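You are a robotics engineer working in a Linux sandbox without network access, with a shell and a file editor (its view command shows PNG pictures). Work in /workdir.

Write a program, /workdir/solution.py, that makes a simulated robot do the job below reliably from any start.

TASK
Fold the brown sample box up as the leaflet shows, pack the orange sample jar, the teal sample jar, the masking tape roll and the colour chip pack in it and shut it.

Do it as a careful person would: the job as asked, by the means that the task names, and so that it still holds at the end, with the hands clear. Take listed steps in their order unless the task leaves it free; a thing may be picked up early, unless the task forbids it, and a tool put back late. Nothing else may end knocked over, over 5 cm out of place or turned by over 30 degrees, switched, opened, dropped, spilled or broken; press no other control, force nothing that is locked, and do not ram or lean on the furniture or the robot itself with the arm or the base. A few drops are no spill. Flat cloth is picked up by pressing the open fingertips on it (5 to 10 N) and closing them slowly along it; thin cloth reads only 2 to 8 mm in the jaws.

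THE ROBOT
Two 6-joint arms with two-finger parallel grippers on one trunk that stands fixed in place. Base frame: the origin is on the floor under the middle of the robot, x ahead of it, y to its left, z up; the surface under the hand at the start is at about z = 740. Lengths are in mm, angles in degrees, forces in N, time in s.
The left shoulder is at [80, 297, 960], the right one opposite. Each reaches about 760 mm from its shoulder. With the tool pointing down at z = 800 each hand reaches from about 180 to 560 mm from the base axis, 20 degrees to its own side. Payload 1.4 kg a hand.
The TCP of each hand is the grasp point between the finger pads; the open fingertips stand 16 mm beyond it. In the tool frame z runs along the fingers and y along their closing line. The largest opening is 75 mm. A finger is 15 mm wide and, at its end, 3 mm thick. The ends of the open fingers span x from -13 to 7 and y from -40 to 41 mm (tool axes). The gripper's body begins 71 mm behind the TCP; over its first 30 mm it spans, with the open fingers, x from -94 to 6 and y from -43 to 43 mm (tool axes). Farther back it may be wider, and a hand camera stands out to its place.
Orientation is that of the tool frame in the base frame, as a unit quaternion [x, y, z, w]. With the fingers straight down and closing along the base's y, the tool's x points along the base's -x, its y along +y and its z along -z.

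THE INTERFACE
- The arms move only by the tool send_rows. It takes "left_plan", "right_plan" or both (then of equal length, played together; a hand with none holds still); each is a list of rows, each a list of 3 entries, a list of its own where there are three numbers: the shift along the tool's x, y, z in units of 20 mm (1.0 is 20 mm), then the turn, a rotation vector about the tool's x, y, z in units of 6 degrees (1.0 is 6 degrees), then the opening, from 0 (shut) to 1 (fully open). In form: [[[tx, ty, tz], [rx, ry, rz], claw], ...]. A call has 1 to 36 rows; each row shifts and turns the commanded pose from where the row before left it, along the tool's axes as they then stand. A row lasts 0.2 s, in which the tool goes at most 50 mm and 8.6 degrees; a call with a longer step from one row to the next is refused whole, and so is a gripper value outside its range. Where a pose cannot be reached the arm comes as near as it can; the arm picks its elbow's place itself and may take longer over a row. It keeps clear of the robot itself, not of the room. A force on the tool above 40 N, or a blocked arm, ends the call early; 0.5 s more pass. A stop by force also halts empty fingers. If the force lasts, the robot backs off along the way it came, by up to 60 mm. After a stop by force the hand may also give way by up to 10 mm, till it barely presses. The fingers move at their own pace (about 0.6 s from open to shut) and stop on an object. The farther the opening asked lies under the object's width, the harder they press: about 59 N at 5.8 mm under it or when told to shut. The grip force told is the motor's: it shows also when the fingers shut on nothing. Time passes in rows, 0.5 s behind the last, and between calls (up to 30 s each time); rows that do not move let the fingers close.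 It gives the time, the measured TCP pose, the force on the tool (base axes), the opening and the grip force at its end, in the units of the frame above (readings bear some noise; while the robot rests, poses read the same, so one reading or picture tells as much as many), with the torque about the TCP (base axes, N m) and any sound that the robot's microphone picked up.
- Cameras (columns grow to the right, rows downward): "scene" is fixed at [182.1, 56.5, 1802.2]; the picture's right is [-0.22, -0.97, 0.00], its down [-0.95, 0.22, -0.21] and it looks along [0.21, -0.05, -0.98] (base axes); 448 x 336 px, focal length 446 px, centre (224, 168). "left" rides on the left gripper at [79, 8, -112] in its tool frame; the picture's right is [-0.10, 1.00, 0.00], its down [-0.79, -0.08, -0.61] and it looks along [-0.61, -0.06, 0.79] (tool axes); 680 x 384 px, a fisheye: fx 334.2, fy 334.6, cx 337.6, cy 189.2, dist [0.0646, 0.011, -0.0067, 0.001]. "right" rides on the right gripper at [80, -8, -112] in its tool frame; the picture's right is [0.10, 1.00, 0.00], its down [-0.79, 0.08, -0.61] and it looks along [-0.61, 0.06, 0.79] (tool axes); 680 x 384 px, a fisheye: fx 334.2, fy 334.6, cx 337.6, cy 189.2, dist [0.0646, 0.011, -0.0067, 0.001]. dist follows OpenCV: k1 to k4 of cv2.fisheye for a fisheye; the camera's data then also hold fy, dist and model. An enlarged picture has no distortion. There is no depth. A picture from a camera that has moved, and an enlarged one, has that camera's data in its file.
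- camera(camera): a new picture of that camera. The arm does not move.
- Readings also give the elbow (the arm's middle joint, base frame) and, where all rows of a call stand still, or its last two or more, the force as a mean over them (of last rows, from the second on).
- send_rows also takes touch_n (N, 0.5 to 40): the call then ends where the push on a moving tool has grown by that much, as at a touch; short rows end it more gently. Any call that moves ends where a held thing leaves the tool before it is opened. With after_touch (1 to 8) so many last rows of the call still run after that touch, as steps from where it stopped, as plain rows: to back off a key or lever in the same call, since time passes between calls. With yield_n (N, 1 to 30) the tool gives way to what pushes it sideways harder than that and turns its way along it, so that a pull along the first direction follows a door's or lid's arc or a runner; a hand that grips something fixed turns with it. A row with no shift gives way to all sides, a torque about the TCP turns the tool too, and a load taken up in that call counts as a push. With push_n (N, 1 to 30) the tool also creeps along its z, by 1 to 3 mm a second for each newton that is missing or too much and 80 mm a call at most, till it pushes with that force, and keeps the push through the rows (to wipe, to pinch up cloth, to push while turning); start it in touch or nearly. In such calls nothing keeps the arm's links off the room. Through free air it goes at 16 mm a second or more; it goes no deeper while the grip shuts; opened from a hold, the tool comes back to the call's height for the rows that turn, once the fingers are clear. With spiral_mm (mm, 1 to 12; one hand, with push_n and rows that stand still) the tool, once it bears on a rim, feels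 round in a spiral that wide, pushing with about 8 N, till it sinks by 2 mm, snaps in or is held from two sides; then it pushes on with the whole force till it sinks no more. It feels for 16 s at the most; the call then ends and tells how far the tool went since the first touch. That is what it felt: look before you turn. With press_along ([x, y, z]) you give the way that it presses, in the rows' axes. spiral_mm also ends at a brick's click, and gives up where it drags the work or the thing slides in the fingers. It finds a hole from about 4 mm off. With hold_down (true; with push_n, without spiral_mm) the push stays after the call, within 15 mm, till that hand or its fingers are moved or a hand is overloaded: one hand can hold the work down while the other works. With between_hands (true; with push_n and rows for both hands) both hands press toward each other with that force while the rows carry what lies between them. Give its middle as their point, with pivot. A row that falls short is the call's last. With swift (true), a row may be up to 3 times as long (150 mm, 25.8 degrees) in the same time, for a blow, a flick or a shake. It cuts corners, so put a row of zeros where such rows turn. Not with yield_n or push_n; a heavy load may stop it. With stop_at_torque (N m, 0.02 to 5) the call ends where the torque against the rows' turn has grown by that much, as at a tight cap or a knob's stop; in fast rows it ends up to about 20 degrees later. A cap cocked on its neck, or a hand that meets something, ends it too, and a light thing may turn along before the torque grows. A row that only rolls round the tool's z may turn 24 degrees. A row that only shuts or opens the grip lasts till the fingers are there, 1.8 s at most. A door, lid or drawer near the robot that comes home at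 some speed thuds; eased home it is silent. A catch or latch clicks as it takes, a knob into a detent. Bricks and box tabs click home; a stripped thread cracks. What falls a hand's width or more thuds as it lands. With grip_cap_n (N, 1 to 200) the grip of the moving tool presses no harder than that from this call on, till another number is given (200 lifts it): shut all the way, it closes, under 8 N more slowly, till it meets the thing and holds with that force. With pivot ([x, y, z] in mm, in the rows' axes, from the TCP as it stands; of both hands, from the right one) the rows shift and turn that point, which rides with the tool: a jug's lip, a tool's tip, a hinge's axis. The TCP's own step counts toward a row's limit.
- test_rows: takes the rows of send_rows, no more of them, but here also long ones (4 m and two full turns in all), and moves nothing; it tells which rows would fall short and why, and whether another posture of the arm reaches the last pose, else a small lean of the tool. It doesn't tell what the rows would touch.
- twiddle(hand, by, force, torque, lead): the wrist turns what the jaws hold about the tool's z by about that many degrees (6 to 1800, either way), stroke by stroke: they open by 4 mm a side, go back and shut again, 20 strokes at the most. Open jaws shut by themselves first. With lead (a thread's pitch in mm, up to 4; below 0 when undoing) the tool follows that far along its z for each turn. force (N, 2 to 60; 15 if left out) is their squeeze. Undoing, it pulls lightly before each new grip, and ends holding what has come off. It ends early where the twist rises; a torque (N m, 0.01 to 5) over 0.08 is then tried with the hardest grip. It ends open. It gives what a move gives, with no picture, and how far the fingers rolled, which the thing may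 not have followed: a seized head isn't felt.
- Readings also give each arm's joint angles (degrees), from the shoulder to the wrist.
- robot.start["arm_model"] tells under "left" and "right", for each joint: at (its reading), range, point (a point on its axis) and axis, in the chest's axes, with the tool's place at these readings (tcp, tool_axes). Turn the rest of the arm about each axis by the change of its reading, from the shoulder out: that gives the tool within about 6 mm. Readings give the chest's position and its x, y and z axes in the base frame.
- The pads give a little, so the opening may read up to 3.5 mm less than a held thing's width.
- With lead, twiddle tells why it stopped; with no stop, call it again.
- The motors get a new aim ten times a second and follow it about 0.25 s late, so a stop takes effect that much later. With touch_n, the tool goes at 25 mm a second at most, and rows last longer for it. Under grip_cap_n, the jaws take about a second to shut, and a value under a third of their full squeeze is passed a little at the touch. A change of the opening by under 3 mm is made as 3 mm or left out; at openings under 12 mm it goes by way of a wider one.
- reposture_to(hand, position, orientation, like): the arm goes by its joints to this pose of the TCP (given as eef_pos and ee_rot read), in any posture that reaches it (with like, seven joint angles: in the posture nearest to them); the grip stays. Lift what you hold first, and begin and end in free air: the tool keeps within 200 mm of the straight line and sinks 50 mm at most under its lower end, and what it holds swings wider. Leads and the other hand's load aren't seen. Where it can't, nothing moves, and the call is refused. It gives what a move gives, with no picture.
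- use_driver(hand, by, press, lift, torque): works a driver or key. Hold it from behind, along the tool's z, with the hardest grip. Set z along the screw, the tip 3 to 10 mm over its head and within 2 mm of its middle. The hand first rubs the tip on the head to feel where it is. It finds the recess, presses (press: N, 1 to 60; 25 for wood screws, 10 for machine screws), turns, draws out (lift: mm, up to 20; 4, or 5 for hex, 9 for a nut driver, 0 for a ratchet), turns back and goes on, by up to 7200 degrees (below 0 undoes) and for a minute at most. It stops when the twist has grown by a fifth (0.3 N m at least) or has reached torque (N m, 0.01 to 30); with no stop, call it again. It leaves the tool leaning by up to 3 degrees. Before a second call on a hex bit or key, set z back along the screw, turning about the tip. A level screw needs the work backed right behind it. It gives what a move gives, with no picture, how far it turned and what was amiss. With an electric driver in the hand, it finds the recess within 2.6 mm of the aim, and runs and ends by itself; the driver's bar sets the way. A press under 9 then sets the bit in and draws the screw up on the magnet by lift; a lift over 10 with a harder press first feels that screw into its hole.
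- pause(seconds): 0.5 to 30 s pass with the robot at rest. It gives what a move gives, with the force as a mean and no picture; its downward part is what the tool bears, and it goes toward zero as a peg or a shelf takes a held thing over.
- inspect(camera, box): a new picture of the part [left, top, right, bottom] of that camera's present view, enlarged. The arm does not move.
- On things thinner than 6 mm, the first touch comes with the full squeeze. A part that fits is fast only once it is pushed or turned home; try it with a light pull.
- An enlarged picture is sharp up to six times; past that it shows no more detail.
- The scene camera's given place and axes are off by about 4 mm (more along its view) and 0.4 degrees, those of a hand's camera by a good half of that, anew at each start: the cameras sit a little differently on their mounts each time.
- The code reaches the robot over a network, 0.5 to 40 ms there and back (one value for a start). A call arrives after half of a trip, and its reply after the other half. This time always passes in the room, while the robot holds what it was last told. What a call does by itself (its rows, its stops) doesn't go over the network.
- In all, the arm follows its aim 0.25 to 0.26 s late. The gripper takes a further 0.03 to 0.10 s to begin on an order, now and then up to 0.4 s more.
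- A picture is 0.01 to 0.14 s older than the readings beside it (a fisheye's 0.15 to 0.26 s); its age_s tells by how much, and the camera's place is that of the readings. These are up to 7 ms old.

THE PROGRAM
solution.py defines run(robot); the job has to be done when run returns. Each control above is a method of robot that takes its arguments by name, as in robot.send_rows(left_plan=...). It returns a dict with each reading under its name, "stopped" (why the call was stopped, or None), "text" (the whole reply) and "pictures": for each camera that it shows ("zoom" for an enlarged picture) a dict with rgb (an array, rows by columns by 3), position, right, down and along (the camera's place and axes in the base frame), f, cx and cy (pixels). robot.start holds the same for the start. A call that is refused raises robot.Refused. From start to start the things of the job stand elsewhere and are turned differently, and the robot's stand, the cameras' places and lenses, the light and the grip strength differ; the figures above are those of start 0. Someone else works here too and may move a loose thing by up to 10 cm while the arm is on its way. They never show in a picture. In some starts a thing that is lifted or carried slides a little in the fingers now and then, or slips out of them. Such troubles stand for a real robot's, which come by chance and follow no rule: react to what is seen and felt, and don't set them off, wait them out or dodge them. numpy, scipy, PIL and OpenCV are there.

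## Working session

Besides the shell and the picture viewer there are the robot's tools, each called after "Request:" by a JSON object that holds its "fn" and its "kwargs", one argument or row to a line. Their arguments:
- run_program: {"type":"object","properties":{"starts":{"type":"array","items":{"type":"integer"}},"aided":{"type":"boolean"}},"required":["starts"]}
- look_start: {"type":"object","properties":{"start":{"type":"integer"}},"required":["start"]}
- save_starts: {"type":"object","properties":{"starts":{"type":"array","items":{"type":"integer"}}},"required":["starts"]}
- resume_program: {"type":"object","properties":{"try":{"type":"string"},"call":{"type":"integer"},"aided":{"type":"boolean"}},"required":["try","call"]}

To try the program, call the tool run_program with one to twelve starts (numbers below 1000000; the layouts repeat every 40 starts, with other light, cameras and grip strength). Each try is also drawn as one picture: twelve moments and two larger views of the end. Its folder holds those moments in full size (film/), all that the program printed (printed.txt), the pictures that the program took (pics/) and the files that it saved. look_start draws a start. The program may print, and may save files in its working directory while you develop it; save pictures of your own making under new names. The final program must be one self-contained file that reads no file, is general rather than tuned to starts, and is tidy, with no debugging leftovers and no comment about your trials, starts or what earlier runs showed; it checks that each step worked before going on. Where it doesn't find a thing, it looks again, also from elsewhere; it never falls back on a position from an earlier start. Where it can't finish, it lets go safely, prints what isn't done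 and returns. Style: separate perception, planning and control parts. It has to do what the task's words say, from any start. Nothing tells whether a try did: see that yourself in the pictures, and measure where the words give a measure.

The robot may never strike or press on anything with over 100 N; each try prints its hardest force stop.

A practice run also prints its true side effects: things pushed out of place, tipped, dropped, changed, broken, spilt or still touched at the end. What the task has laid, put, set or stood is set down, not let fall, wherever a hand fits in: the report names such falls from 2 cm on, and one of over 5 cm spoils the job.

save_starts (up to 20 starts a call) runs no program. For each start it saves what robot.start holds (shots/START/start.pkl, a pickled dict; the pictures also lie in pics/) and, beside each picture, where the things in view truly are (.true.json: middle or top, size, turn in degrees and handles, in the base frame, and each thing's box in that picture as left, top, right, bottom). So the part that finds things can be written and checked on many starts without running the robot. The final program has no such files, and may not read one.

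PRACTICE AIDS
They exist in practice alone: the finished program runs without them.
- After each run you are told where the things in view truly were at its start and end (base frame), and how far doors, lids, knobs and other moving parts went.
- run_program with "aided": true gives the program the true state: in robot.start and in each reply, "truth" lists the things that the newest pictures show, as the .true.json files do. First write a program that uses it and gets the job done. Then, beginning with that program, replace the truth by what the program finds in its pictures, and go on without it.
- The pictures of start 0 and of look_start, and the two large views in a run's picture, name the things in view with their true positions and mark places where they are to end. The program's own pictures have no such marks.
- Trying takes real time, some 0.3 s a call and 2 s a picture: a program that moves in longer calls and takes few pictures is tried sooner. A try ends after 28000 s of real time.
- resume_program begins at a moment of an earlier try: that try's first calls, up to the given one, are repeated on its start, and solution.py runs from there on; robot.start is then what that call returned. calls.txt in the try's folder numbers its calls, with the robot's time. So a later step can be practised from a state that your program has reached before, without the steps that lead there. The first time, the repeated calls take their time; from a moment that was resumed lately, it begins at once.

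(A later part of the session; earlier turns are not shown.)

```bash
cd /workdir && cat fin/a_geometry.py fin/b_model.py
```

```text
"""Folds a mailer box from its flat blank, packs four things from a tray into it and shuts it.

Lengths are in mm, angles in degrees, forces in N. The parts of this file: geometry, the model of
the box, perception, control of the arms, planning of hand poses, and the job itself.
"""
import itertools
import re

import cv2
import numpy as np
from scipy import ndimage
from scipy.optimize import least_squares
from scipy.spatial.transform import Rotation


class Failure(Exception):
    """A step of the job could not be done."""


# ---------------------------------------------------------------- geometry

X, Y, Z = np.eye(3)
TABLE = 740.0
OPEN = 75.0
TIP = 16.0
SIDE = {'left': 1, 'right': -1}
LIMITS = np.array([[-148, 173], [-88, 118], [2, 175], [-88, 88], [2, 178], [-118, 118]], float)


def unit(v):
    v = np.asarray(v, float)
    return v / np.maximum(np.linalg.norm(v, axis=-1, keepdims=True), 1e-9)


def sin(degrees):
    return np.sin(np.radians(degrees))


def cos(degrees):
    return np.cos(np.radians(degrees))


def bearing(x, y):
    return np.degrees(np.arctan2(y, x))


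def rot(axis, degrees):
    return cv2.Rodrigues(unit(axis) * np.radians(degrees))[0]


def rotvec(R):
    return np.degrees(Rotation.from_matrix(R).as_rotvec())


def pose(p=(0, 0, 0), R=None):
    T = np.eye(4)
    T[:3, 3] = p
    if R is not None:
        T[:3, :3] = R
    return T


def nudge(x):
    """Pose from three shifts and a rotation vector."""
    return pose(x[:3], cv2.Rodrigues(np.radians(np.array(x[3:6], float)))[0])


def inv(T):
    return pose(-T[:3, :3].T @ T[:3, 3], T[:3, :3].T)


def apply(T, points):
    return np.asarray(points, float) @ T[:3, :3].T + T[:3, 3]


def about(point, axis, degrees):
    R = rot(axis, degrees)
    return pose(point - R @ point, R)


def axes(z, x):
    """Tool orientation whose fingers point along z and whose camera side faces x."""
    z = unit(z)
    x = unit(np.asarray(x, float) - np.dot(x, z) * z)
    return np.column_stack([x, np.cross(z, x), z])


DOWN = axes(-Z, -X)


def tip_pose(tip, R, y=0.0):
    """Tool pose that puts a fingertip, y along the closing line from the middle, at a point."""
    return pose(np.asarray(tip, float) - R @ np.array([0, y, TIP]), R)


def blend(A, B, s):
    R = A[:3, :3] @ cv2.Rodrigues(np.radians(s * rotvec(A[:3, :3].T @ B[:3, :3])))[0]
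    return pose((1 - s) * A[:3, 3] + s * B[:3, 3], R)


def gap(A, B):
    return np.linalg.norm(A[:3, 3] - B[:3, 3]), np.linalg.norm(rotvec(A[:3, :3].T @ B[:3, :3]))


def solve_arm(hand, T):
    """Elbow-up joint angles for a tool pose, and the length by which the arm could still stretch."""
    s = SIDE[hand]
    R = T[:3, :3]
    w = T[:3, 3] - 166.3 * R[:, 2] - 44 * R[:, 0] - [60, 300 * s, 960]
    yaw = np.arctan2(w[1], w[0])
    c, n = np.cos(yaw), np.sin(yaw)
    local = np.array([[c, n, 0], [-n, c, 0], [0, 0, 1]]) @ R
    z = local[:, 2]
    pitch = np.arctan2(z[0], z[2]) % (2 * np.pi)
    swing = np.arccos(min(max(-s * z[1], -1), 1))
    e = np.array([np.cos(pitch), 0, -np.sin(pitch)])
    roll = s * np.arctan2(local[:, 1] @ e, local[:, 0] @ e)
    r, h = np.hypot(w[0], w[1]) - 20 - 74 * np.sin(pitch), w[2] - 74 * np.cos(pitch)
    a, b, crank = 264.0, np.hypot(60, 245), np.arctan2(60, 245)
    d = np.hypot(r, h)
    bend = np.arccos(min(max((d * d - a * a - b * b) / (2 * a * b), -1), 1))
    shoulder = np.arctan2(r, h) - np.arctan2(b * np.sin(bend), a + b * np.cos(bend))
    elbow = bend + crank
    return np.degrees([-s * yaw, shoulder, elbow, pitch - shoulder - elbow, swing, roll]), a + b - d


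def joints(hand, T):
    return solve_arm(hand, T)[0]


def linkage(hand, q):
    """Tool pose for six joint angles, with a point on each joint's axis and that axis."""
    s = SIDE[hand]
    rest = np.array([[60, 300 * s, 960], [80, 300 * s, 960], [80, 300 * s, 1224], [20, 300 * s, 1469],
                     [20, 300 * s, 1543], [20, 300 * s, 1543]], float)
    T, points, directions = np.eye(4), [], []
    for point, axis, angle in zip(rest, (-s * Z, Y, Y, Y, -s * X, Y), q):
        points.append(apply(T, point))
        directions.append(T[:3, :3] @ axis)
        T = T @ about(point, axis, angle)
    return T @ pose([64, 133.7 * s, 1543], axes(-s * Y, X)), np.array(points), np.array(directions)


def chain(hand, q):
    return linkage(hand, q)[0]


def joint_torques(hand, q, wrench):
    """Torques (N m) with which the tool exerts a force (N) and a moment about the TCP (N mm)."""
    T, points, directions = linkage(hand, q)
    return ((np.cross(T[:3, 3] - points, wrench[:3]) + wrench[3:]) * directions).sum(1) / 1000


def body_clearance(T):
    """Distance of the hand from the platform and the columns that carry the arms."""
    balls = apply(T, [[-15, 0, -13], [87, 0, -121], [-41, 0, -68]])
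    platform = np.linalg.norm(np.maximum(balls[:, ::2] - [152, 847], 0), axis=1) - [53, 27, 79]
    wrist = apply(T, [-44, 0, -166])
    return min(platform.min(), np.hypot(wrist[0] - 84, abs(wrist[1]) - 300) - 61)


# ---------------------------------------------------------------- model of the box
# The blank's frame: u across it, v toward the front wall, z = 0 in the middle of the card.
# Parts on the side of negative u, toward the robot, are called near.

CARD = 3.0


def mirrored(half):
    return half + [(-u, v) for u, v in half[::-1]]


def build_panels():
    """name -> (parent, point on the crease, crease axis, outline)."""
    panels = {
        'base': (None, None, None, mirrored([(91.5, -86.6), (91.5, 86.6)])),
        'front': ('base', (0, 86.6), X, mirrored([(91.5, 86.6), (93.3, 93), (93.3, 139.6)])),
        'top': ('front', (0, 139.6), X, mirrored([(89.3, 139.6), (89.0, 146.4)])),
        'inner': ('top', (0, 146.4), X, mirrored([(89.0, 146.4), (86.2, 198.2)])),
        'back': ('base', (0, -86.6), -X, mirrored([(91.8, -139.3), (91.8, -86.6)])),
        'lid': ('back', (0, -139.3), -X, mirrored([(88, -302.5), (88, -139.3)])),
        'flap': ('lid', (0, -302.5), -X, mirrored([(70.8, -348.2), (82.5, -302.5)])),
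    }
    side = [(91.5, -84), (145, -84), (145, 84), (91.5, 84)]
    wing = [(87.1, -296.3), (132.2, -279.3), (132.2, -197), (124, -179.7), (114.8, -164.3), (105.8, -154.5),
            (96.7, -148.3), (87.1, -146.7)]
    ear = [(95.2, 83.3), (143.3, 83.3), (143.3, 123.5), (133.4, 143.6), (95.2, 143.6)]
    for name, s in (('far', 1), ('near', -1)):
        panels[name] = ('base', (91.5 * s, 0), -s * Y, [(s * u, v) for u, v in side][::s])
        panels[name + ' wing'] = ('lid', (87.1 * s, 0), -s * Y, [(s * u, v) for u, v in wing][::s])
        for end, t in (('front', 1), ('back', -1)):
            panels[f'{name} {end} ear'] = (name, (0, 83.3 * t), t * X, [(s * u, t * v) for u, v in ear][::s * t])
    return panels


PANELS = build_panels()
HINGES = list(PANELS)[1:]


def lineage(name):
    """A panel and all that carry it."""
    return [name] + lineage(PANELS[name][0]) if name else []


def rest_angle(held):
    """Where a crease springs back to after it was held at an angle."""
    return 0.68 * (held - 16)


def box_pose(x, y, turn):
    return pose([x, y, TABLE + CARD / 2], rot(Z, turn))


class Box:
    """Where the blank lies and how far each crease is folded."""

    def __init__(self, B, angles=()):
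        self.B, self.angles = B, {**dict.fromkeys(HINGES, 0.0), **dict(angles)}

    def changed(self, B=None, **angles):
        return Box(self.B if B is None else B, {**self.angles, **angles})

    @property
    def place(self):
        return self.B[0, 3], self.B[1, 3], bearing(*self.B[:2, 0])

    def at(self, u, v, z=0.0):
        return apply(self.B, [u, v, z])

    def poses(self):
        poses = {'base': self.B}
        for name in HINGES:
            parent, point, axis, _ = PANELS[name]
            poses[name] = poses[parent] @ about(np.array([*point, 0.0]), axis, self.angles[name])
        return poses

    def crease(self, name, along=0.0):
        parent, point, axis, _ = PANELS[name]
        P = self.poses()[parent]
        return apply(P, np.array([*point, 0.0]) + along * np.abs(axis)), P[:3, :3] @ axis

    def carried(self, name, T, **angles):
        """Where a pose that rides on a panel goes when creases turn to new angles."""
        return self.changed(**angles).poses()[name] @ inv(self.poses()[name]) @ T
```

```bash
cd /workdir && cat fin/c_vision.py
```

```text
# ---------------------------------------------------------------- perception

def ramp(x, low, high):
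    return np.clip((x - low) / (high - low), 0, 1)


def blur(image, sigma):
    return cv2.GaussianBlur(image.astype(np.float32), (0, 0), sigma)


def sample(image, pixels):
    """Values at pixel positions; zero outside the picture."""
    return ndimage.map_coordinates(image, [pixels[..., 1], pixels[..., 0]], order=1)


class View:
    """A picture with its camera; `free` marks the pixels that the camera's own hand does not hide."""

    def __init__(self, picture):
        self.rgb = picture['rgb']
        self.T = pose(picture['position'], Rotation.from_matrix(
            np.column_stack([picture['right'], picture['down'], picture['along']])).as_matrix())
        self.f = np.array([picture['f'], picture.get('fy', picture['f'])])
        self.c = np.array([picture['cx'], picture['cy']]) - 0.5
        self.dist = picture.get('dist') if picture.get('model') == 'fisheye' else None
        self.free = np.pad(np.ones(np.array(self.rgb.shape[:2]) - 6, np.float32), 3)

    @property
    def eye(self):
        return self.T[:3, 3]

    def project(self, points):
        p = apply(inv(self.T), points)
        if self.dist is None:
            return p[..., :2] / np.maximum(p[..., 2:], 1e-3) * self.f + self.c
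        r = np.maximum(np.hypot(p[..., 0], p[..., 1]), 1e-9)
        t = np.minimum(np.arctan2(r, p[..., 2]), 1.6)
        return p[..., :2] * (t * self.stretch(t) / r)[..., None] * self.f + self.c

    def stretch(self, t):
        k, t2 = self.dist, t * t
        return 1 + t2 * (k[0] + t2 * (k[1] + t2 * (k[2] + t2 * k[3])))

    def rays(self, pixels):
        m = (np.asarray(pixels, float) - self.c) / self.f
        if self.dist is None:
            d = np.concatenate([m, np.ones_like(m[..., :1])], -1)
        else:
            t = r = np.maximum(np.hypot(m[..., 0], m[..., 1]), 1e-9)
            for _ in range(8):
                t = r / self.stretch(t)
            d = np.concatenate([m * (np.sin(t) / r)[..., None], np.cos(t)[..., None]], -1)
        return unit(d) @ self.T[:3, :3].T

    def on_plane(self, pixels, z):
        d = self.rays(pixels)
        return self.eye + d * ((z - self.eye[2]) / d[..., 2:])

    def hide_hand(self, T, width):
        """Marks the fingers and the body of a hand as hidden."""
        profile = [(0, -6), (20, -23), (40, -40), (54, -58), (64, -78), (72, -98), (82, -98)]
        parts = [list(itertools.product((-96, 8), np.linspace(-50, 50, 5), (-64, -100)))]
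        for side in (1, -1):
            parts.append([(x, side * (width / 2 + y), TIP - s) for s, back in profile
                          for x in (8, back) for y in (0, 3 + 0.33 * s)])
        mask = np.zeros(self.free.shape, np.uint8)
        for part in parts:
            cv2.fillConvexPoly(mask, cv2.convexHull(self.project(apply(T, part)).astype(np.int32)), 1)
        self.free[cv2.dilate(mask, np.ones((15, 15))) > 0] = 0

    def chroma(self):
        """Logarithms of red over green, of green over blue and of the brightness."""
        level = np.log(blur(self.rgb, 0.6) + 4)
        return level[..., 0] - level[..., 1], level[..., 1] - level[..., 2], level.mean(-1)


def outline_samples(spacing=5.0):
    """Points along all panels' outlines: panel, place, direction, outward normal, and whether flutes show."""
    rows = []
    for index, (_, _, _, outline) in enumerate(PANELS.values()):
        corners = np.c_[outline, np.zeros(len(outline))]
        for a, b in zip(corners, np.roll(corners, -1, 0)):
            count, along = int(np.linalg.norm(b - a) / spacing), unit(b - a)
            outward = np.cross(along, Z)
            for s in (np.arange(count) + 0.5) / max(count, 1):
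                point = a + s * (b - a)
                joined = any(cv2.pointPolygonTest(np.float32(other[3]), (point + 0.7 * outward)[:2].tolist(), False) > 0
                             for other in PANELS.values())
                rows.append((index, point, along, outward, abs(along[1]) > 0.6 and not joined))
    return [np.array(column) for column in zip(*rows)]


def panel_planes(outline):
    """Outward normals and offsets of the planes that bound a panel."""
    corners = np.c_[outline, np.zeros(len(outline))]
    normals = unit(np.cross(np.roll(corners, -1, 0) - corners, Z))
    return np.r_[normals, [Z, -Z]], np.r_[(normals * corners).sum(1), CARD / 2, CARD / 2]


SAMPLES = outline_samples()
PLANES = {name: panel_planes(panel[3]) for name, panel in PANELS.items()}
CARRIES = np.array([[hinge in lineage(name) for hinge in HINGES] for name in PANELS])


def first_hit(poses, eye, points):
    """Where each ray from the eye meets the card, as a share of the way to its point (inf: nowhere)."""
    nearest = np.full(len(points), np.inf)
    for name, (normals, offsets) in PLANES.items():
        P = poses[name]
        turned = normals @ P[:3, :3].T
        rate = turned @ (points - eye).T
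        share = (offsets - turned @ (eye - P[:3, 3]))[:, None] / np.where(abs(rate) < 1e-9, 1e-9, rate)
        enter, leave = np.where(rate < 0, share, 0).max(0), np.where(rate >= 0, share, np.inf).min(0)
        nearest = np.where(enter < leave, np.minimum(nearest, enter), nearest)
    return nearest


class Marks:
    """What a picture should show of a box: its outline, and cut edges with their dark flutes."""

    def __init__(self, view, box, every=1):
        poses = box.poses()
        panel, point, along, outward, fluted = (column[::every] for column in SAMPLES)
        P = np.array(list(poses.values()))[panel]
        turn = lambda vectors: np.einsum('nij,nj->ni', P[:, :3, :3], vectors)
        point, along, outward, up = turn(point) + P[:, :3, 3], turn(along), turn(outward), P[:, :3, 2]
        seen = sample(view.free, view.project(point)) > 0.9
        sight = unit(view.eye - point)
        facing, above = (sight * outward).sum(1), (sight * up).sum(1)
        face = np.where(facing > 0, -np.sign(above), np.sign(above))[:, None] * up
        rim, away = point + CARD / 2 * face, outward + face
        outline = np.flatnonzero(seen)
        for distance in (0.4, 3.0):
            outline = outline[np.isinf(first_hit(poses, view.eye, rim[outline] + distance * away[outline]))]
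        flutes = np.flatnonzero(seen & fluted & (facing > 0.4))
        flutes = flutes[first_hit(poses, view.eye, point[flutes] + 0.4 * outward[flutes]) > 1]
        index = np.r_[outline, flutes]
        self.panel, self.fluted = panel[index], np.arange(len(index)) >= len(outline)
        self.point = np.r_[rim[outline], point[flutes]]
        self.pixel = view.project(self.point)
        across = unit(view.project(self.point + along[index]) - self.pixel) @ [[0, 1], [-1, 0]]
        outside = view.project(self.point + 0.4 * away[index]) - self.pixel
        self.normal = across * np.sign((across * outside).sum(1))[:, None]


class Sight:
    """Fits the model of the box to one picture."""

    def __init__(self, view):
        self.view = view
        red, yellow, light = view.chroma()
        brown = (red > 0.1) & (red < 0.42) & (yellow > 0.12) & (yellow < 0.55) & (light > 4.2)
        usual = (np.median(red[brown]), np.median(yellow[brown])) if brown.sum() > 200 else (0.24, 0.31)
        red, yellow = red - usual[0], yellow - usual[1]
        self.card = (ramp(red, -0.2, -0.04) * ramp(yellow - 1.5 * np.maximum(red, 0), 0.55, 0.3)).astype(np.float32)
        filled = cv2.morphologyEx(light, cv2.MORPH_CLOSE, np.ones((7, 7)))
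        self.holes = ramp(filled - light, 0.12, 0.6) * ramp(blur(self.card, 0.8), 0.3, 0.6)
        self.blurred = {}

    def response(self, marks, pixels, scale):
        """How well pixels (marks by alternatives) show their marks, from 0 to 1."""
        if scale not in self.blurred:
            sigma = max(scale, 1.2)
            self.blurred[scale] = blur(self.card, 0.6 * scale), blur(self.holes, sigma) * (1.5 + 1.2 * sigma)
        card, holes = self.blurred[scale]
        step = 1.3 * scale * marks.normal[:, None]
        outline = sample(card, pixels - step) - sample(card, pixels + step)
        return np.where(marks.fluted[:, None], np.tanh(sample(holes, pixels)), outline)

    def merit(self, marks, pixels, scale):
        shown = sample(self.view.free, pixels) > 0.9
        return ((self.response(marks, pixels, scale) - 0.3) * shown).sum(0)

    def seek_place(self, box, reach, turn, scale):
        """The best place on the table within a reach and a turn of the present one."""
        marks = Marks(self.view, box, every=2)
        spacing = scale * np.linalg.norm(self.view.eye - box.at(0, 0)) / self.view.f[0]
        steps = lambda limit, step: np.linspace(-limit, limit, 2 * int(limit / step + 1) + 1)
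        shifts = np.array(list(itertools.product(steps(reach, spacing), steps(reach, spacing), [0])))
        middle, found = marks.point.mean(0) if len(marks.point) else box.at(0, 0), []
        for angle in steps(turn, 0.35 * spacing):
            D = about(middle, Z, angle)
            merit = self.merit(marks, self.view.project(apply(D, marks.point)[:, None] + shifts), scale)
            merit -= 0.5 * (np.linalg.norm(shifts, axis=1) / reach + abs(angle) / turn)
            found.append((merit.max(), angle, pose(shifts[merit.argmax()]) @ D))
        return box.changed(max(found, key=lambda entry: entry[:2])[2] @ box.B)

    def seek_angle(self, box, name, low, high):
        """The best angle of one crease."""
        def merit(angle):
            marks = Marks(self.view, box.changed(**{name: angle}), every=2)
            return self.merit(marks, marks.pixel[:, None], 3)[0] - 0.01 * abs(angle - box.angles[name])
        step = 1.5 if name in ('back', 'lid') else 4
        return box.changed(**{name: max(np.arange(low, high + step, step), key=merit)})

    def refine(self, box, loose=(), level=True, radii=(8, 5, 3, 2)):
        """Least squares on the marks. Gives the box, the covariance of its numbers and the share of marks found."""
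        spread = [20, 20] + ([1.2, 0.3, 0.3] if level else [20, 8, 8]) + [8]
        prior = np.diag(np.array(spread + [12 if name in loose else 1 for name in HINGES], float) ** -2)
        total = np.zeros(len(prior))
        for radius in radii:
            marks = Marks(self.view, box)
            offsets = np.arange(-radius, radius + 0.1, 0.25)
            pixels = marks.pixel[:, None] + offsets[:, None] * marks.normal[:, None]
            response = self.response(marks, pixels, 1) * (sample(self.view.free, pixels) > 0.9)
            best = (response * (1 - 0.3 * (offsets / radius) ** 2)).argmax(1)
            near = np.maximum(response - 0.7 * response[np.arange(len(best)), best, None], 0)
            near *= abs(offsets - offsets[best, None]) < 2.1
            miss = (near * offsets).sum(1) / np.maximum(near.sum(1), 1e-9)
            trust = ramp(response.max(1), 0.25, 0.6) * np.where(marks.fluted, 0.6, 1)
            J, change = self.jacobian(marks, box), np.zeros(len(prior))
            for _ in range(6):
                weight = trust / (1 + ((miss - J @ change) / (0.3 + 0.2 * radius)) ** 2)
                information = J.T @ (J * weight[:, None]) + prior
                change = np.linalg.solve(information, J.T @ (weight * miss) - prior @ total)
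            total += change
            box = Box(box.B @ nudge(change), {name: box.angles[name] + turn for name, turn in zip(HINGES, change[6:])})
        found = (trust > 0.2) & (abs(miss - J @ change) < 1.3)
        return Fit(box, np.linalg.inv(information), marks.panel, found)

    def jacobian(self, marks, box):
        """Pixels that each mark moves across itself for each mm and degree of the box's numbers."""
        pull = np.stack([((self.view.project(marks.point + 0.1 * axis) - marks.pixel) * marks.normal).sum(1) * 10
                         for axis in (X, Y, Z)], 1)
        swing = lambda point, axis: (np.cross(axis, marks.point - point) * pull).sum(1) * np.pi / 180
        poses, columns = box.poses(), list((pull @ box.B[:3, :3]).T)
        columns += [swing(box.B[:3, 3], axis) for axis in box.B[:3, :3].T]
        for name, carried in zip(HINGES, CARRIES[marks.panel].T):
            _, point, axis, _ = PANELS[name]
            columns.append(carried * swing(apply(poses[name], [*point, 0]), poses[name][:3, :3] @ axis))
        return np.array(columns).T


class Fit:
    """A box as fitted to a picture."""

    def __init__(self, box, covariance, panels, found):
        self.box, self.covariance, self.panels, self.found = box, covariance, panels, found

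    def share(self, name=None):
        """Share of the marks that were found: of all, or of those that a crease carries."""
        chosen = CARRIES[self.panels, HINGES.index(name)] if name else np.ones(len(self.found), bool)
        return self.found[chosen].sum() / (chosen.sum() + 2)

    def spread(self, name):
        index = 6 + HINGES.index(name)
        return np.sqrt(self.covariance[index, index])

    @property
    def firm(self):
        deviation = np.sqrt(np.diag(self.covariance))
        return self.share() > 0.55 and deviation[:2].max() < 1.5 and deviation[5] < 0.7


GRID = 5.0
MAP_X, MAP_Y = np.arange(50, 900, GRID), np.arange(-800, 600, GRID)


def top_map(view, image, z=TABLE):
    """An image of a view laid out on a level plane, rows along x and columns along y."""
    points = np.stack(np.broadcast_arrays(MAP_X[:, None], MAP_Y, z), -1)
    return sample(image * view.free, view.project(points))


def find_blank(view):
    """The flat blank's likeliest places in a picture of the whole table, best first."""
    card = 2 * top_map(view, Sight(view).card).astype(np.float32) - 0.7
    found = []
    for turn in range(-70, 71, 2):
        shape = np.zeros((161, 161), np.uint8)
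        for panel in PANELS.values():
            corners = np.array(panel[3]) @ rot(Z, turn)[:2, :2].T / GRID + 80
            cv2.fillConvexPoly(shape, np.round(corners[:, ::-1] * 16).astype(np.int32), 1, shift=4)
        template = 3.0 * shape - 2.0 * cv2.dilate(shape, np.ones((9, 9)))
        merit = cv2.filter2D(card, -1, template, borderType=cv2.BORDER_CONSTANT)
        i, j = np.unravel_index(merit.argmax(), merit.shape)
        found.append((merit[i, j] / shape.sum(), MAP_X[i], MAP_Y[j], turn))
    return [Box(box_pose(*entry[1:])) for entry in sorted(found, reverse=True)]


def find_table_edge(views):
    """How far ahead the table begins, from the near edge of the green mat on it."""
    green = 0
    for view in views:
        red, yellow, light = view.chroma()
        green = np.maximum(green, top_map(view, (red < -0.22) & (yellow > 0.08) & (yellow < 0.5) & (light > 3.3)))
    rows = np.flatnonzero((green > 0.5).sum(1) * GRID > 70)
    if len(rows) * GRID < 150:
        raise Failure('the mat was not found')
    return MAP_X[rows[0]] - 30
```

```bash
cd /workdir && cat src/ctl2.py src/skills.py
```

```text
HANDS = ('left', 'right')
STIFFNESS = np.array([80, 80, 80, 20, 10, 10.0])
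FRICTION = np.array([0.2, 1.0, 0.65, 0.55, 0.55, 0.7])
OPEN = 75.0
TIP = 16.0


class Failure(Exception):
    """A step of the job could not be done."""


class Step:
    """A true tool pose, a jaw opening (mm) and the wrench that the tool is to exert there."""

    def __init__(self, T, jaws=None, force=(0, 0, 0), at=None, moment=(0, 0, 0), dwell=0):
        lever = np.zeros(3) if at is None else at - T[:3, 3]
        self.T, self.jaws, self.dwell = T, jaws, dwell
        self.wrench = np.r_[force, np.cross(lever, force) + moment]


class Arm:
    """Turns true tool poses into rows for one soft arm."""

    def __init__(self, name, start):
        self.name, self.offset, self.trim = name, np.zeros(6), np.zeros(6)
        self.update(start)
        self.mount = inv(self.read) @ View(start['pictures'][name]).T
        self.jaws = min(self.width, OPEN)
        self.resync()

    def update(self, reply):
        get = lambda key: reply[f'{self.name}_{key}']
        self.read = pose(get('eef_pos'), Rotation.from_quat(get('ee_rot')).as_matrix())
        self.width, self.grip, self.force = get('width'), get('finger_force'), np.array(get('ft_force'))

    def resync(self):
        self.aim, self.goal, self.trim = self.read, Step(self.at), np.zeros(6)

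    @property
    def at(self):
        return chain(self.name, joints(self.name, self.read)[0] + self.offset)

    def command(self, q, wrench):
        give = np.degrees(joint_torques(self.name, q, wrench) / STIFFNESS)
        return chain(self.name, q - self.offset + self.trim + give)

    def plan(self, steps, stride, turn, lead):
        aims, q0 = [], joints(self.name, self.goal.T)[0]
        for step in steps:
            step = step if isinstance(step, Step) else Step(step)
            self.jaws = self.jaws if step.jaws is None else float(np.clip(step.jaws, 0, OPEN))
            far, angle = gap(self.goal.T, step.T)
            push = np.linalg.norm(step.wrench[:3] - self.goal.wrench[:3])
            count = int(np.ceil(max(far / stride, angle / turn, push / 5, 0.1)))
            for s in np.arange(1, count + 1) / count:
                q, margin = joints(self.name, blend(self.goal.T, step.T, s))
                if margin < 0:
                    raise Failure(f'the {self.name} arm cannot reach {step.T[:3, 3].round()} {q.round()}')
                self.trim = np.clip(self.trim + 2 * (q - q0), -lead * FRICTION, lead * FRICTION)
                aims.append((self.command(q, (1 - s) * self.goal.wrench + s * step.wrench), self.jaws))
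                q0 = q
            aims += aims[-1:] * step.dwell
            self.goal = step
        return aims

    def correction(self):
        """Aims that overcome the friction which keeps the joints short of the goal."""
        q = joints(self.name, self.goal.T)[0]
        error = q - joints(self.name, self.at)[0]
        held = joints(self.name, self.aim)[0] - joints(self.name, self.read)[0]
        way = np.sign(error)
        self.trim = np.where(abs(error) > 0.08, way * np.maximum(0.85 * FRICTION, way * held), 0.5 * held)
        return [(self.command(q, self.goal.wrench), self.jaws)] * 2

    def rows(self, aims):
        """Up to a call's worth of rows, each with the index of the aim that it heads for."""
        rows, last = [], self.aim
        for index, (T, jaws) in enumerate(aims):
            far, angle = gap(last, T)
            count, first = int(np.ceil(max(far / 48, angle / 8.3, 0.1))), last
            for s in np.arange(1, count + 1) / count:
                aim = blend(first, T, s)
                D, last = inv(last) @ aim, aim
                row = [(D[:3, 3] / 20).tolist(), (np.degrees(rotvec(D[:3, :3])) / 6).tolist(), jaws / OPEN]
                rows.append((row, aim, index + (s == 1)))
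        return rows[:36]


class Rig:
    """Both arms and the cameras."""

    def __init__(self, robot):
        self.robot = robot
        self.arms = {name: Arm(name, robot.start) for name in HANDS}
        self.scene = View(robot.start['pictures']['scene'])

    def call(self, control, **arguments):
        reply = getattr(self.robot, control)(**arguments)
        if 'left_eef_pos' in reply:
            for arm in self.arms.values():
                arm.update(reply)
        return reply

    def send(self, arm, aims, **options):
        """False if the arm was stopped on the way; a change in what the jaws hold does not count."""
        while aims:
            rows, targets, done = zip(*arm.rows(aims))
            reply = self.call('send_rows', **{arm.name + '_plan': list(rows)}, **options)
            if reply['stopped']:
                for other in self.arms.values():
                    other.aim = other.read
            if 'held thing left' in (reply['stopped'] or ''):
                row = re.search(r'stopped in row (\d+)', reply['text'])
                arm.aim = arm.read
                aims = aims[min(done[int(row[1]) - 1 if row else -1], len(aims) - 1):]
            elif reply['stopped'] or 'out of reach' in reply['text']:
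                arm.resync()
                return False
            else:
                arm.aim, aims = targets[-1], aims[done[-1]:]
        return True

    def jaws(self, arm, width, **options):
        arm.jaws = float(width)
        return self.send(arm, [(arm.aim, arm.jaws)], **options)

    def move(self, arm, steps, stride=25, turn=5, lead=1.0, **options):
        return self.send(arm, arm.plan(steps, stride, turn, lead), **options)

    def travel(self, arm, T, jaws=None):
        """Like move, but the wrist turns the way that its joint allows."""
        A = arm.goal.T
        q0, q1 = joints(arm.name, A)[0], joints(arm.name, T)[0]
        count = int(max(np.abs(q1 - q0).max() / 15, 1)) + 1
        steps = []
        for s in np.arange(1, count + 1) / count:
            P = chain(arm.name, (1 - s) * q0 + s * q1)
            P[2, 3] = max(P[2, 3], (1 - s) * A[2, 3] + s * T[2, 3])
            steps.append(Step(P, jaws))
        return self.move(arm, steps, stride=40, turn=8)

    def settle(self, arm, tolerance=1.0, tries=4):
        for _ in range(tries):
            if gap(arm.at, arm.goal.T)[0] < tolerance or not self.send(arm, arm.correction()):
                break

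    def look(self, camera):
        return View(self.call('camera', camera=camera)['pictures'][camera])

    def zoom(self, point, half):
        centre = self.scene.project(point)
        size = np.array(self.scene.rgb.shape[1::-1])
        reach = np.minimum(half * self.scene.f[0] / np.linalg.norm(self.scene.T[:3, 3] - point), size[0] / 2)
        reach = reach * size / size[0]
        centre = np.clip(centre, reach, size - reach)
        box = np.r_[centre - reach, centre + reach].tolist()
        return View(self.call('inspect', camera='scene', box=box)['pictures']['zoom'])


DOWN = axes(-Z, -X)


def tip_pose(tip, R, y=0.0):
    """Tool pose that puts a fingertip, y along the closing line from the middle, at a point."""
    return pose(np.asarray(tip, float) - R @ np.array([0, y, TIP]), R)


class Box:
    """Where the blank lies and how far each crease is folded."""

    def __init__(self, B):
        self.B, self.angles = B, dict.fromkeys(PANELS, 0.0)

    def at(self, u, v, z=0.0):
        return apply(self.B, [u, v, z])

    def poses(self, **changes):
        return panel_poses(self.B, {**self.angles, **changes})

    def crease(self, name, along=0.0):
        parent, point, axis, _ = PANELS[name]
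        P = self.poses()[parent]
        return apply(P, np.array([*point, 0.0]) + along * np.abs(axis)), P[:3, :3] @ axis


def margin(hand, steps):
    return min(joints(hand, step.T if isinstance(step, Step) else step)[1] for step in steps)


def eased(hand, T, room=3):
    """The pose, leant away from the shoulder about the fingertips as far as reaching it takes."""
    tip = apply(T, [0, 0, TIP])
    across = np.cross(tip - [60, 300 * SIDE[hand], 0], Z)
    for lean in range(0, 50, 2):
        leant = about(tip, across, lean) @ T
        if joints(hand, leant)[1] > room:
            return leant
    return T


class Section:
    """Finger poses in a cut across a level crease: a runs inward from it, roll leans the hand inward."""

    def __init__(self, box, name, length, along, camera, pitch=0):
        self.c, self.k = box.crease(name, along)
        self.n, self.length = np.cross(self.k, Z), length
        self.R = rot(self.n, pitch) @ axes(-Z, camera * self.k)
        self.inner = np.sign(self.R[:, 1] @ self.n)

    def spot(self, a, z=0.0):
        return self.c + a * self.n + (CARD / 2 + z) * Z

    def hand(self, tip, roll, width):
        return tip_pose(tip, rot(self.k, roll) @ self.R, self.inner * width / 2)

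    def outer(self, tip, roll, width):
        return self.hand(tip, roll, -width)

    def stand(self, a, roll, width, z=0.0):
        return self.hand(self.spot(a, z), roll, width)

    def on_panel(self, angle, radius, off=0.0):
        R = rot(self.k, angle)
        return self.c + R @ (off * Z - radius * self.n)

    def edge(self, angle):
        return self.length * np.cos(np.radians(angle)), self.length * np.sin(np.radians(angle))


class Folder:
    def __init__(self, rig, box):
        self.rig, self.box, self.arm = rig, box, rig.arms['right']

    def hover(self, T, jaws, clear=90, arm=None):
        """Goes over a pose by way of free air."""
        arm, top = arm or self.arm, TABLE + TIP + clear
        lifted = lambda A: eased(arm.name, pose([*A[:2, 3], max(A[2, 3], top)], A[:3, :3]))
        self.rig.move(arm, [lifted(arm.goal.T)])
        self.rig.travel(arm, lifted(T), jaws)
        self.rig.move(arm, [eased(arm.name, T, 1)])
        self.rig.settle(arm, 1.5)

    def seat(self, cut, angle, press=20):
        """Straddles a low panel, one fingertip in its crease and one at its edge, and takes it."""
        rig, arm, lean = self.rig, self.arm, -2.5
        wide = min(OPEN, cut.edge(angle)[0] + 15)
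        self.hover(cut.stand(7, lean, wide, cut.edge(angle)[1] + 12), wide)
        rig.move(arm, [cut.stand(7, lean, wide, 3)], stride=12)
        rig.settle(arm, 1.2)
        at = cut.spot(-8 if angle < 4 else 3)
        rig.move(arm, [Step(cut.stand(7, lean, wide), None, -press * Z, at, dwell=1)], lead=0)
        width = cut.edge(angle - lean)[0] - 4.5
        rig.move(arm, [Step(cut.stand(-2.5, lean, width + 2), None, -press * Z + 2 * cut.n, at)], lead=0)
        rig.jaws(arm, width, grip_cap_n=200)
        self.note('seated', cut)
        return width

    def lever(self, cut, width, roll, press=20, moment=350, tighten=0):
        steps = [Step(cut.stand(-2.5, r, width + 2), width - tighten * (r > 12), -press * Z + 3 * cut.n, cut.spot(-2.5),
                      cut.k * moment * min(1, r / 23)) for r in np.linspace(0, roll, 7)[1:]]
        self.rig.move(self.arm, steps, turn=4, lead=0.7)
        self.note('levered', cut)

    def lift(self, cut, angle, roll, dwell=4):
        rig, arm = self.rig, self.arm
        width = self.seat(cut, angle)
        self.lever(cut, width, roll, tighten=3.2 * (angle < 8))
        rig.call('pause', seconds=dwell)
        rig.move(arm, [Step(cut.stand(-2.5, 0.7 * roll, width + 16), width + 16, -5 * Z, cut.spot(-2.5), dwell=2),
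                       cut.stand(5.5, 0.5 * roll, width + 24, 12), Step(cut.stand(7, 0, OPEN, 50), OPEN)], turn=4)
        self.note('free', cut)

    def stand_up(self, cut, angle, last_roll, roll=25, moment=300, pauses=1):
        rig, arm = self.rig, self.arm
        width = self.seat(cut, angle)
        self.lever(cut, width, roll, press=16, moment=moment)
        depth = cut.edge(angle + 2.5)[1]
        steps = [Step(cut.stand(-2.5, roll, width + 2), width, -4 * Z, cut.spot(-2.5), cut.k * moment)]
        for w in (35, 22, 12, 3):
            turned = roll + np.degrees(np.arctan2(depth, w) + np.arcsin(CARD / np.hypot(w, depth)))
            radius = cut.length - np.sqrt(w * w + depth * depth - CARD ** 2)
            steps.append(Step(cut.hand(cut.on_panel(turned, radius, CARD / 2), roll, w), 0, -3 * Z, cut.c, cut.k * moment))
        steps[-1].dwell = 3
        rig.move(arm, steps, stride=30)
        self.note('clamped', cut)
        held = lambda r, out=0: cut.hand(cut.on_panel(90 + r, radius + out), r, 0)
        rig.move(arm, [Step(held(r), 0, -4 * Z, cut.c, cut.k * moment) for r in np.linspace(roll, last_roll, 4)[1:]])
        for _ in range(pauses):
            rig.call('pause', seconds=10 if pauses == 1 else 30)
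        self.note('over', cut)
        rest = rest_angle(90 + last_roll) - 90
        rig.move(arm, [Step(held(r), 0, -2 * Z, cut.c) for r in np.linspace(last_roll, rest, 5)[1:]])
        rig.jaws(arm, 45)
        rig.move(arm, [eased(arm.name, held(rest, 45))])
        self.note('free', cut)

    def overfold(self, cut, angle, target=139, roll=30, press=22):
        """One fingertip pins the parent while the other pushes the standing panel over toward it."""
        rig, arm = self.rig, self.arm
        a = min(46, 70 - cut.edge(angle)[0])
        self.hover(cut.stand(a, 3, OPEN, cut.length + 5), OPEN)
        rig.move(arm, [cut.stand(a, 3, OPEN, 3)], stride=15)
        rig.settle(arm, 1.5)
        pin = cut.spot(a)
        rig.move(arm, [Step(cut.stand(a, 3, OPEN), None, -press * Z, pin)], lead=0)
        rig.move(arm, [Step(cut.stand(a, r, OPEN), None, -press * Z + 7 * r / roll * cut.n, pin, cut.k * 4 * r)
                       for r in np.linspace(3, roll, 4)[1:]], turn=4, lead=0.7)
        t = np.radians(target)
        last = (a * np.sin(t) + CARD / 2 * (1 + np.cos(t))) / np.sin(t - np.radians(roll + 2)) - 5
        widths = np.linspace(OPEN, last, int((OPEN - last) / 3.5) + 1)[1:]
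        rig.move(arm, [Step(cut.stand(a, roll, w - 4), w, -press * Z + 9 * cut.n, pin, cut.k * 200) for w in widths])
        rig.call('pause', seconds=10)
        self.note('over', cut)
        rig.move(arm, [Step(cut.stand(a, roll, w), w, -press * Z, pin) for w in (40, 50, 62, OPEN)]
                 + [Step(cut.stand(a, 8, OPEN), OPEN, -10 * Z, pin), cut.stand(a, 3, OPEN, 5), cut.stand(a, 3, OPEN, 70)])
        self.note('free', cut)

    def grasp_pose(self, name, point, camera):
        """Hand that comes down the face of a standing panel to take it between the pads."""
        P = self.box.poses()[name]
        normal = P[:3, 2]
        return tip_pose(apply(P, [*point, 0]), axes(-Z + normal * normal[2], camera * np.cross(Z, normal)))

    def carry(self, name, point, B):
        """Takes a standing wall and slides the box to a new pose by it."""
        rig, arm, box = self.rig, self.arm, self.box
        move = B @ inv(box.B)
        T = max((self.grasp_pose(name, point, camera) for camera in (1, -1)), key=lambda T: margin(arm.name, [T, move @ T]))
        self.hover(T @ pose([0, 0, -45]), 40)
        rig.move(arm, [T])
        rig.settle(arm)
        rig.jaws(arm, 0)
        rig.move(arm, [move @ T], stride=12, turn=3)
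        rig.settle(arm)
        rig.jaws(arm, 40)
        rig.move(arm, [move @ T @ pose([0, 0, -45])])
        self.note('carried')

    def turn_ear(self, name, target=138, press=5, moment=90):
        rig, arm, box = self.rig, self.arm, self.box
        outline = np.array(PANELS[name][3])
        su, sv = np.sign(outline.mean(0))
        c, k = box.crease(name, 0)
        start = box.angles[name]
        options = []
        for camera in (1, -1):
            T = self.grasp_pose(name, (su * 124, sv * 120), camera)
            if T[:3, 0] @ (T[:3, 3] - c) > 0:
                T = self.grasp_pose(name, (su * 124, sv * 130), camera)
            angles = np.linspace(start, target, 15)
            fine = np.cumprod([joints(arm.name, about(c, k, a - start) @ T)[1] > 3 for a in angles])
            options.append((fine.sum(), angles[fine.sum() - 1], T))
        _, target, T = max(options, key=lambda option: option[0])
        held = lambda angle: about(c, k, angle - start) @ T
        self.hover(held(start) @ pose([0, 0, -40]), 36)
        rig.move(arm, [held(start)])
        rig.settle(arm)
        rig.jaws(arm, 0)
        rig.move(arm, [Step(held(a), 0, -press * Z, moment=k * moment) for a in np.linspace(start, target, 18)[1:]], turn=8)
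        self.note('turned')
        rig.call('pause', seconds=10)
        rest = rest_angle(target)
        rig.move(arm, [Step(held(a), 0, -press * Z * (a > rest + 5)) for a in np.linspace(target, rest, 6)[1:]], turn=8)
        rig.jaws(arm, 36)
        rig.move(arm, [eased(arm.name, held(rest) @ pose([0, 0, -45]))])
        self.note('free')

    def pin(self, v=-58, lean=10, press=25):
        rig, arm, box = self.rig, self.arm, self.box
        R = box.B[:3, :3] @ rot(X, lean) @ DOWN
        spot = box.at(-20, v, CARD / 2)
        self.hover(tip_pose(spot + 65 * Z, R), 0)
        rig.move(arm, [tip_pose(spot + 3 * Z, R)])
        rig.settle(arm, 1.5)
        rig.move(arm, [Step(tip_pose(spot, R), 0, -press * Z, spot)], lead=0)
        self.note('pinned')

    def roll_over(self, cut):
        rig, arm = self.rig, rig_left(self)
        def step(a, z, roll, width, inward=0, up=0):
            tip = cut.spot(a, z)
            return Step(cut.hand(tip, roll, width), width, inward * cut.n + up * Z, tip)
        self.hover(step(-130, 40, -45, 0).T, 0, arm=arm)
        rig.move(arm, [step(-130, 7, -45, 0)])
        rig.settle(arm, 1.5)
        self.note('behind', cut, arm=arm)
        def arc(angle):
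            t = np.radians(angle)
            radius, force = np.interp(angle, (5, 45), (97, 79)), np.interp(angle, (5, 30, 100), (1, 3, 4.5))
            return step(-radius * np.cos(t), radius * np.sin(t), np.interp(angle, (60, 106), (-45, -35)), 50 * (angle > 65),
                        force * np.sin(t + 0.4), force * np.cos(t + 0.4))
        for group in ([arc(5), arc(15)], [arc(30), arc(45)], [arc(60), arc(75)], [arc(90), arc(106)],
                      [step(30, 71, -25, 48, 4, -6)], [step(35, 60, -15, 44, 3, -9)], [step(35, 45, -5, 39, 3, -11)], [step(34, 28, 0, 36, 3, -12)],
                      [step(33, 13, 0, 35, 3, -10)], [step(22, 12, 0, 24, 2, -6)], [step(10, 12, 0, 12, 1, -5)]):
            rig.move(arm, group, stride=10, turn=4, grip_cap_n=200)
            self.note('roll', cut, arm=arm)
        rig.jaws(arm, 0)
        self.note('squeezed', cut, arm=arm)
        checkpoint(self)
        rig.jaws(arm, 25)
        self.note('opened', cut, arm=arm)


def rig_left(f):
    return f.rig.arms['left']


def rest_angle(held):
    return 0.68 * (held - 16)
```

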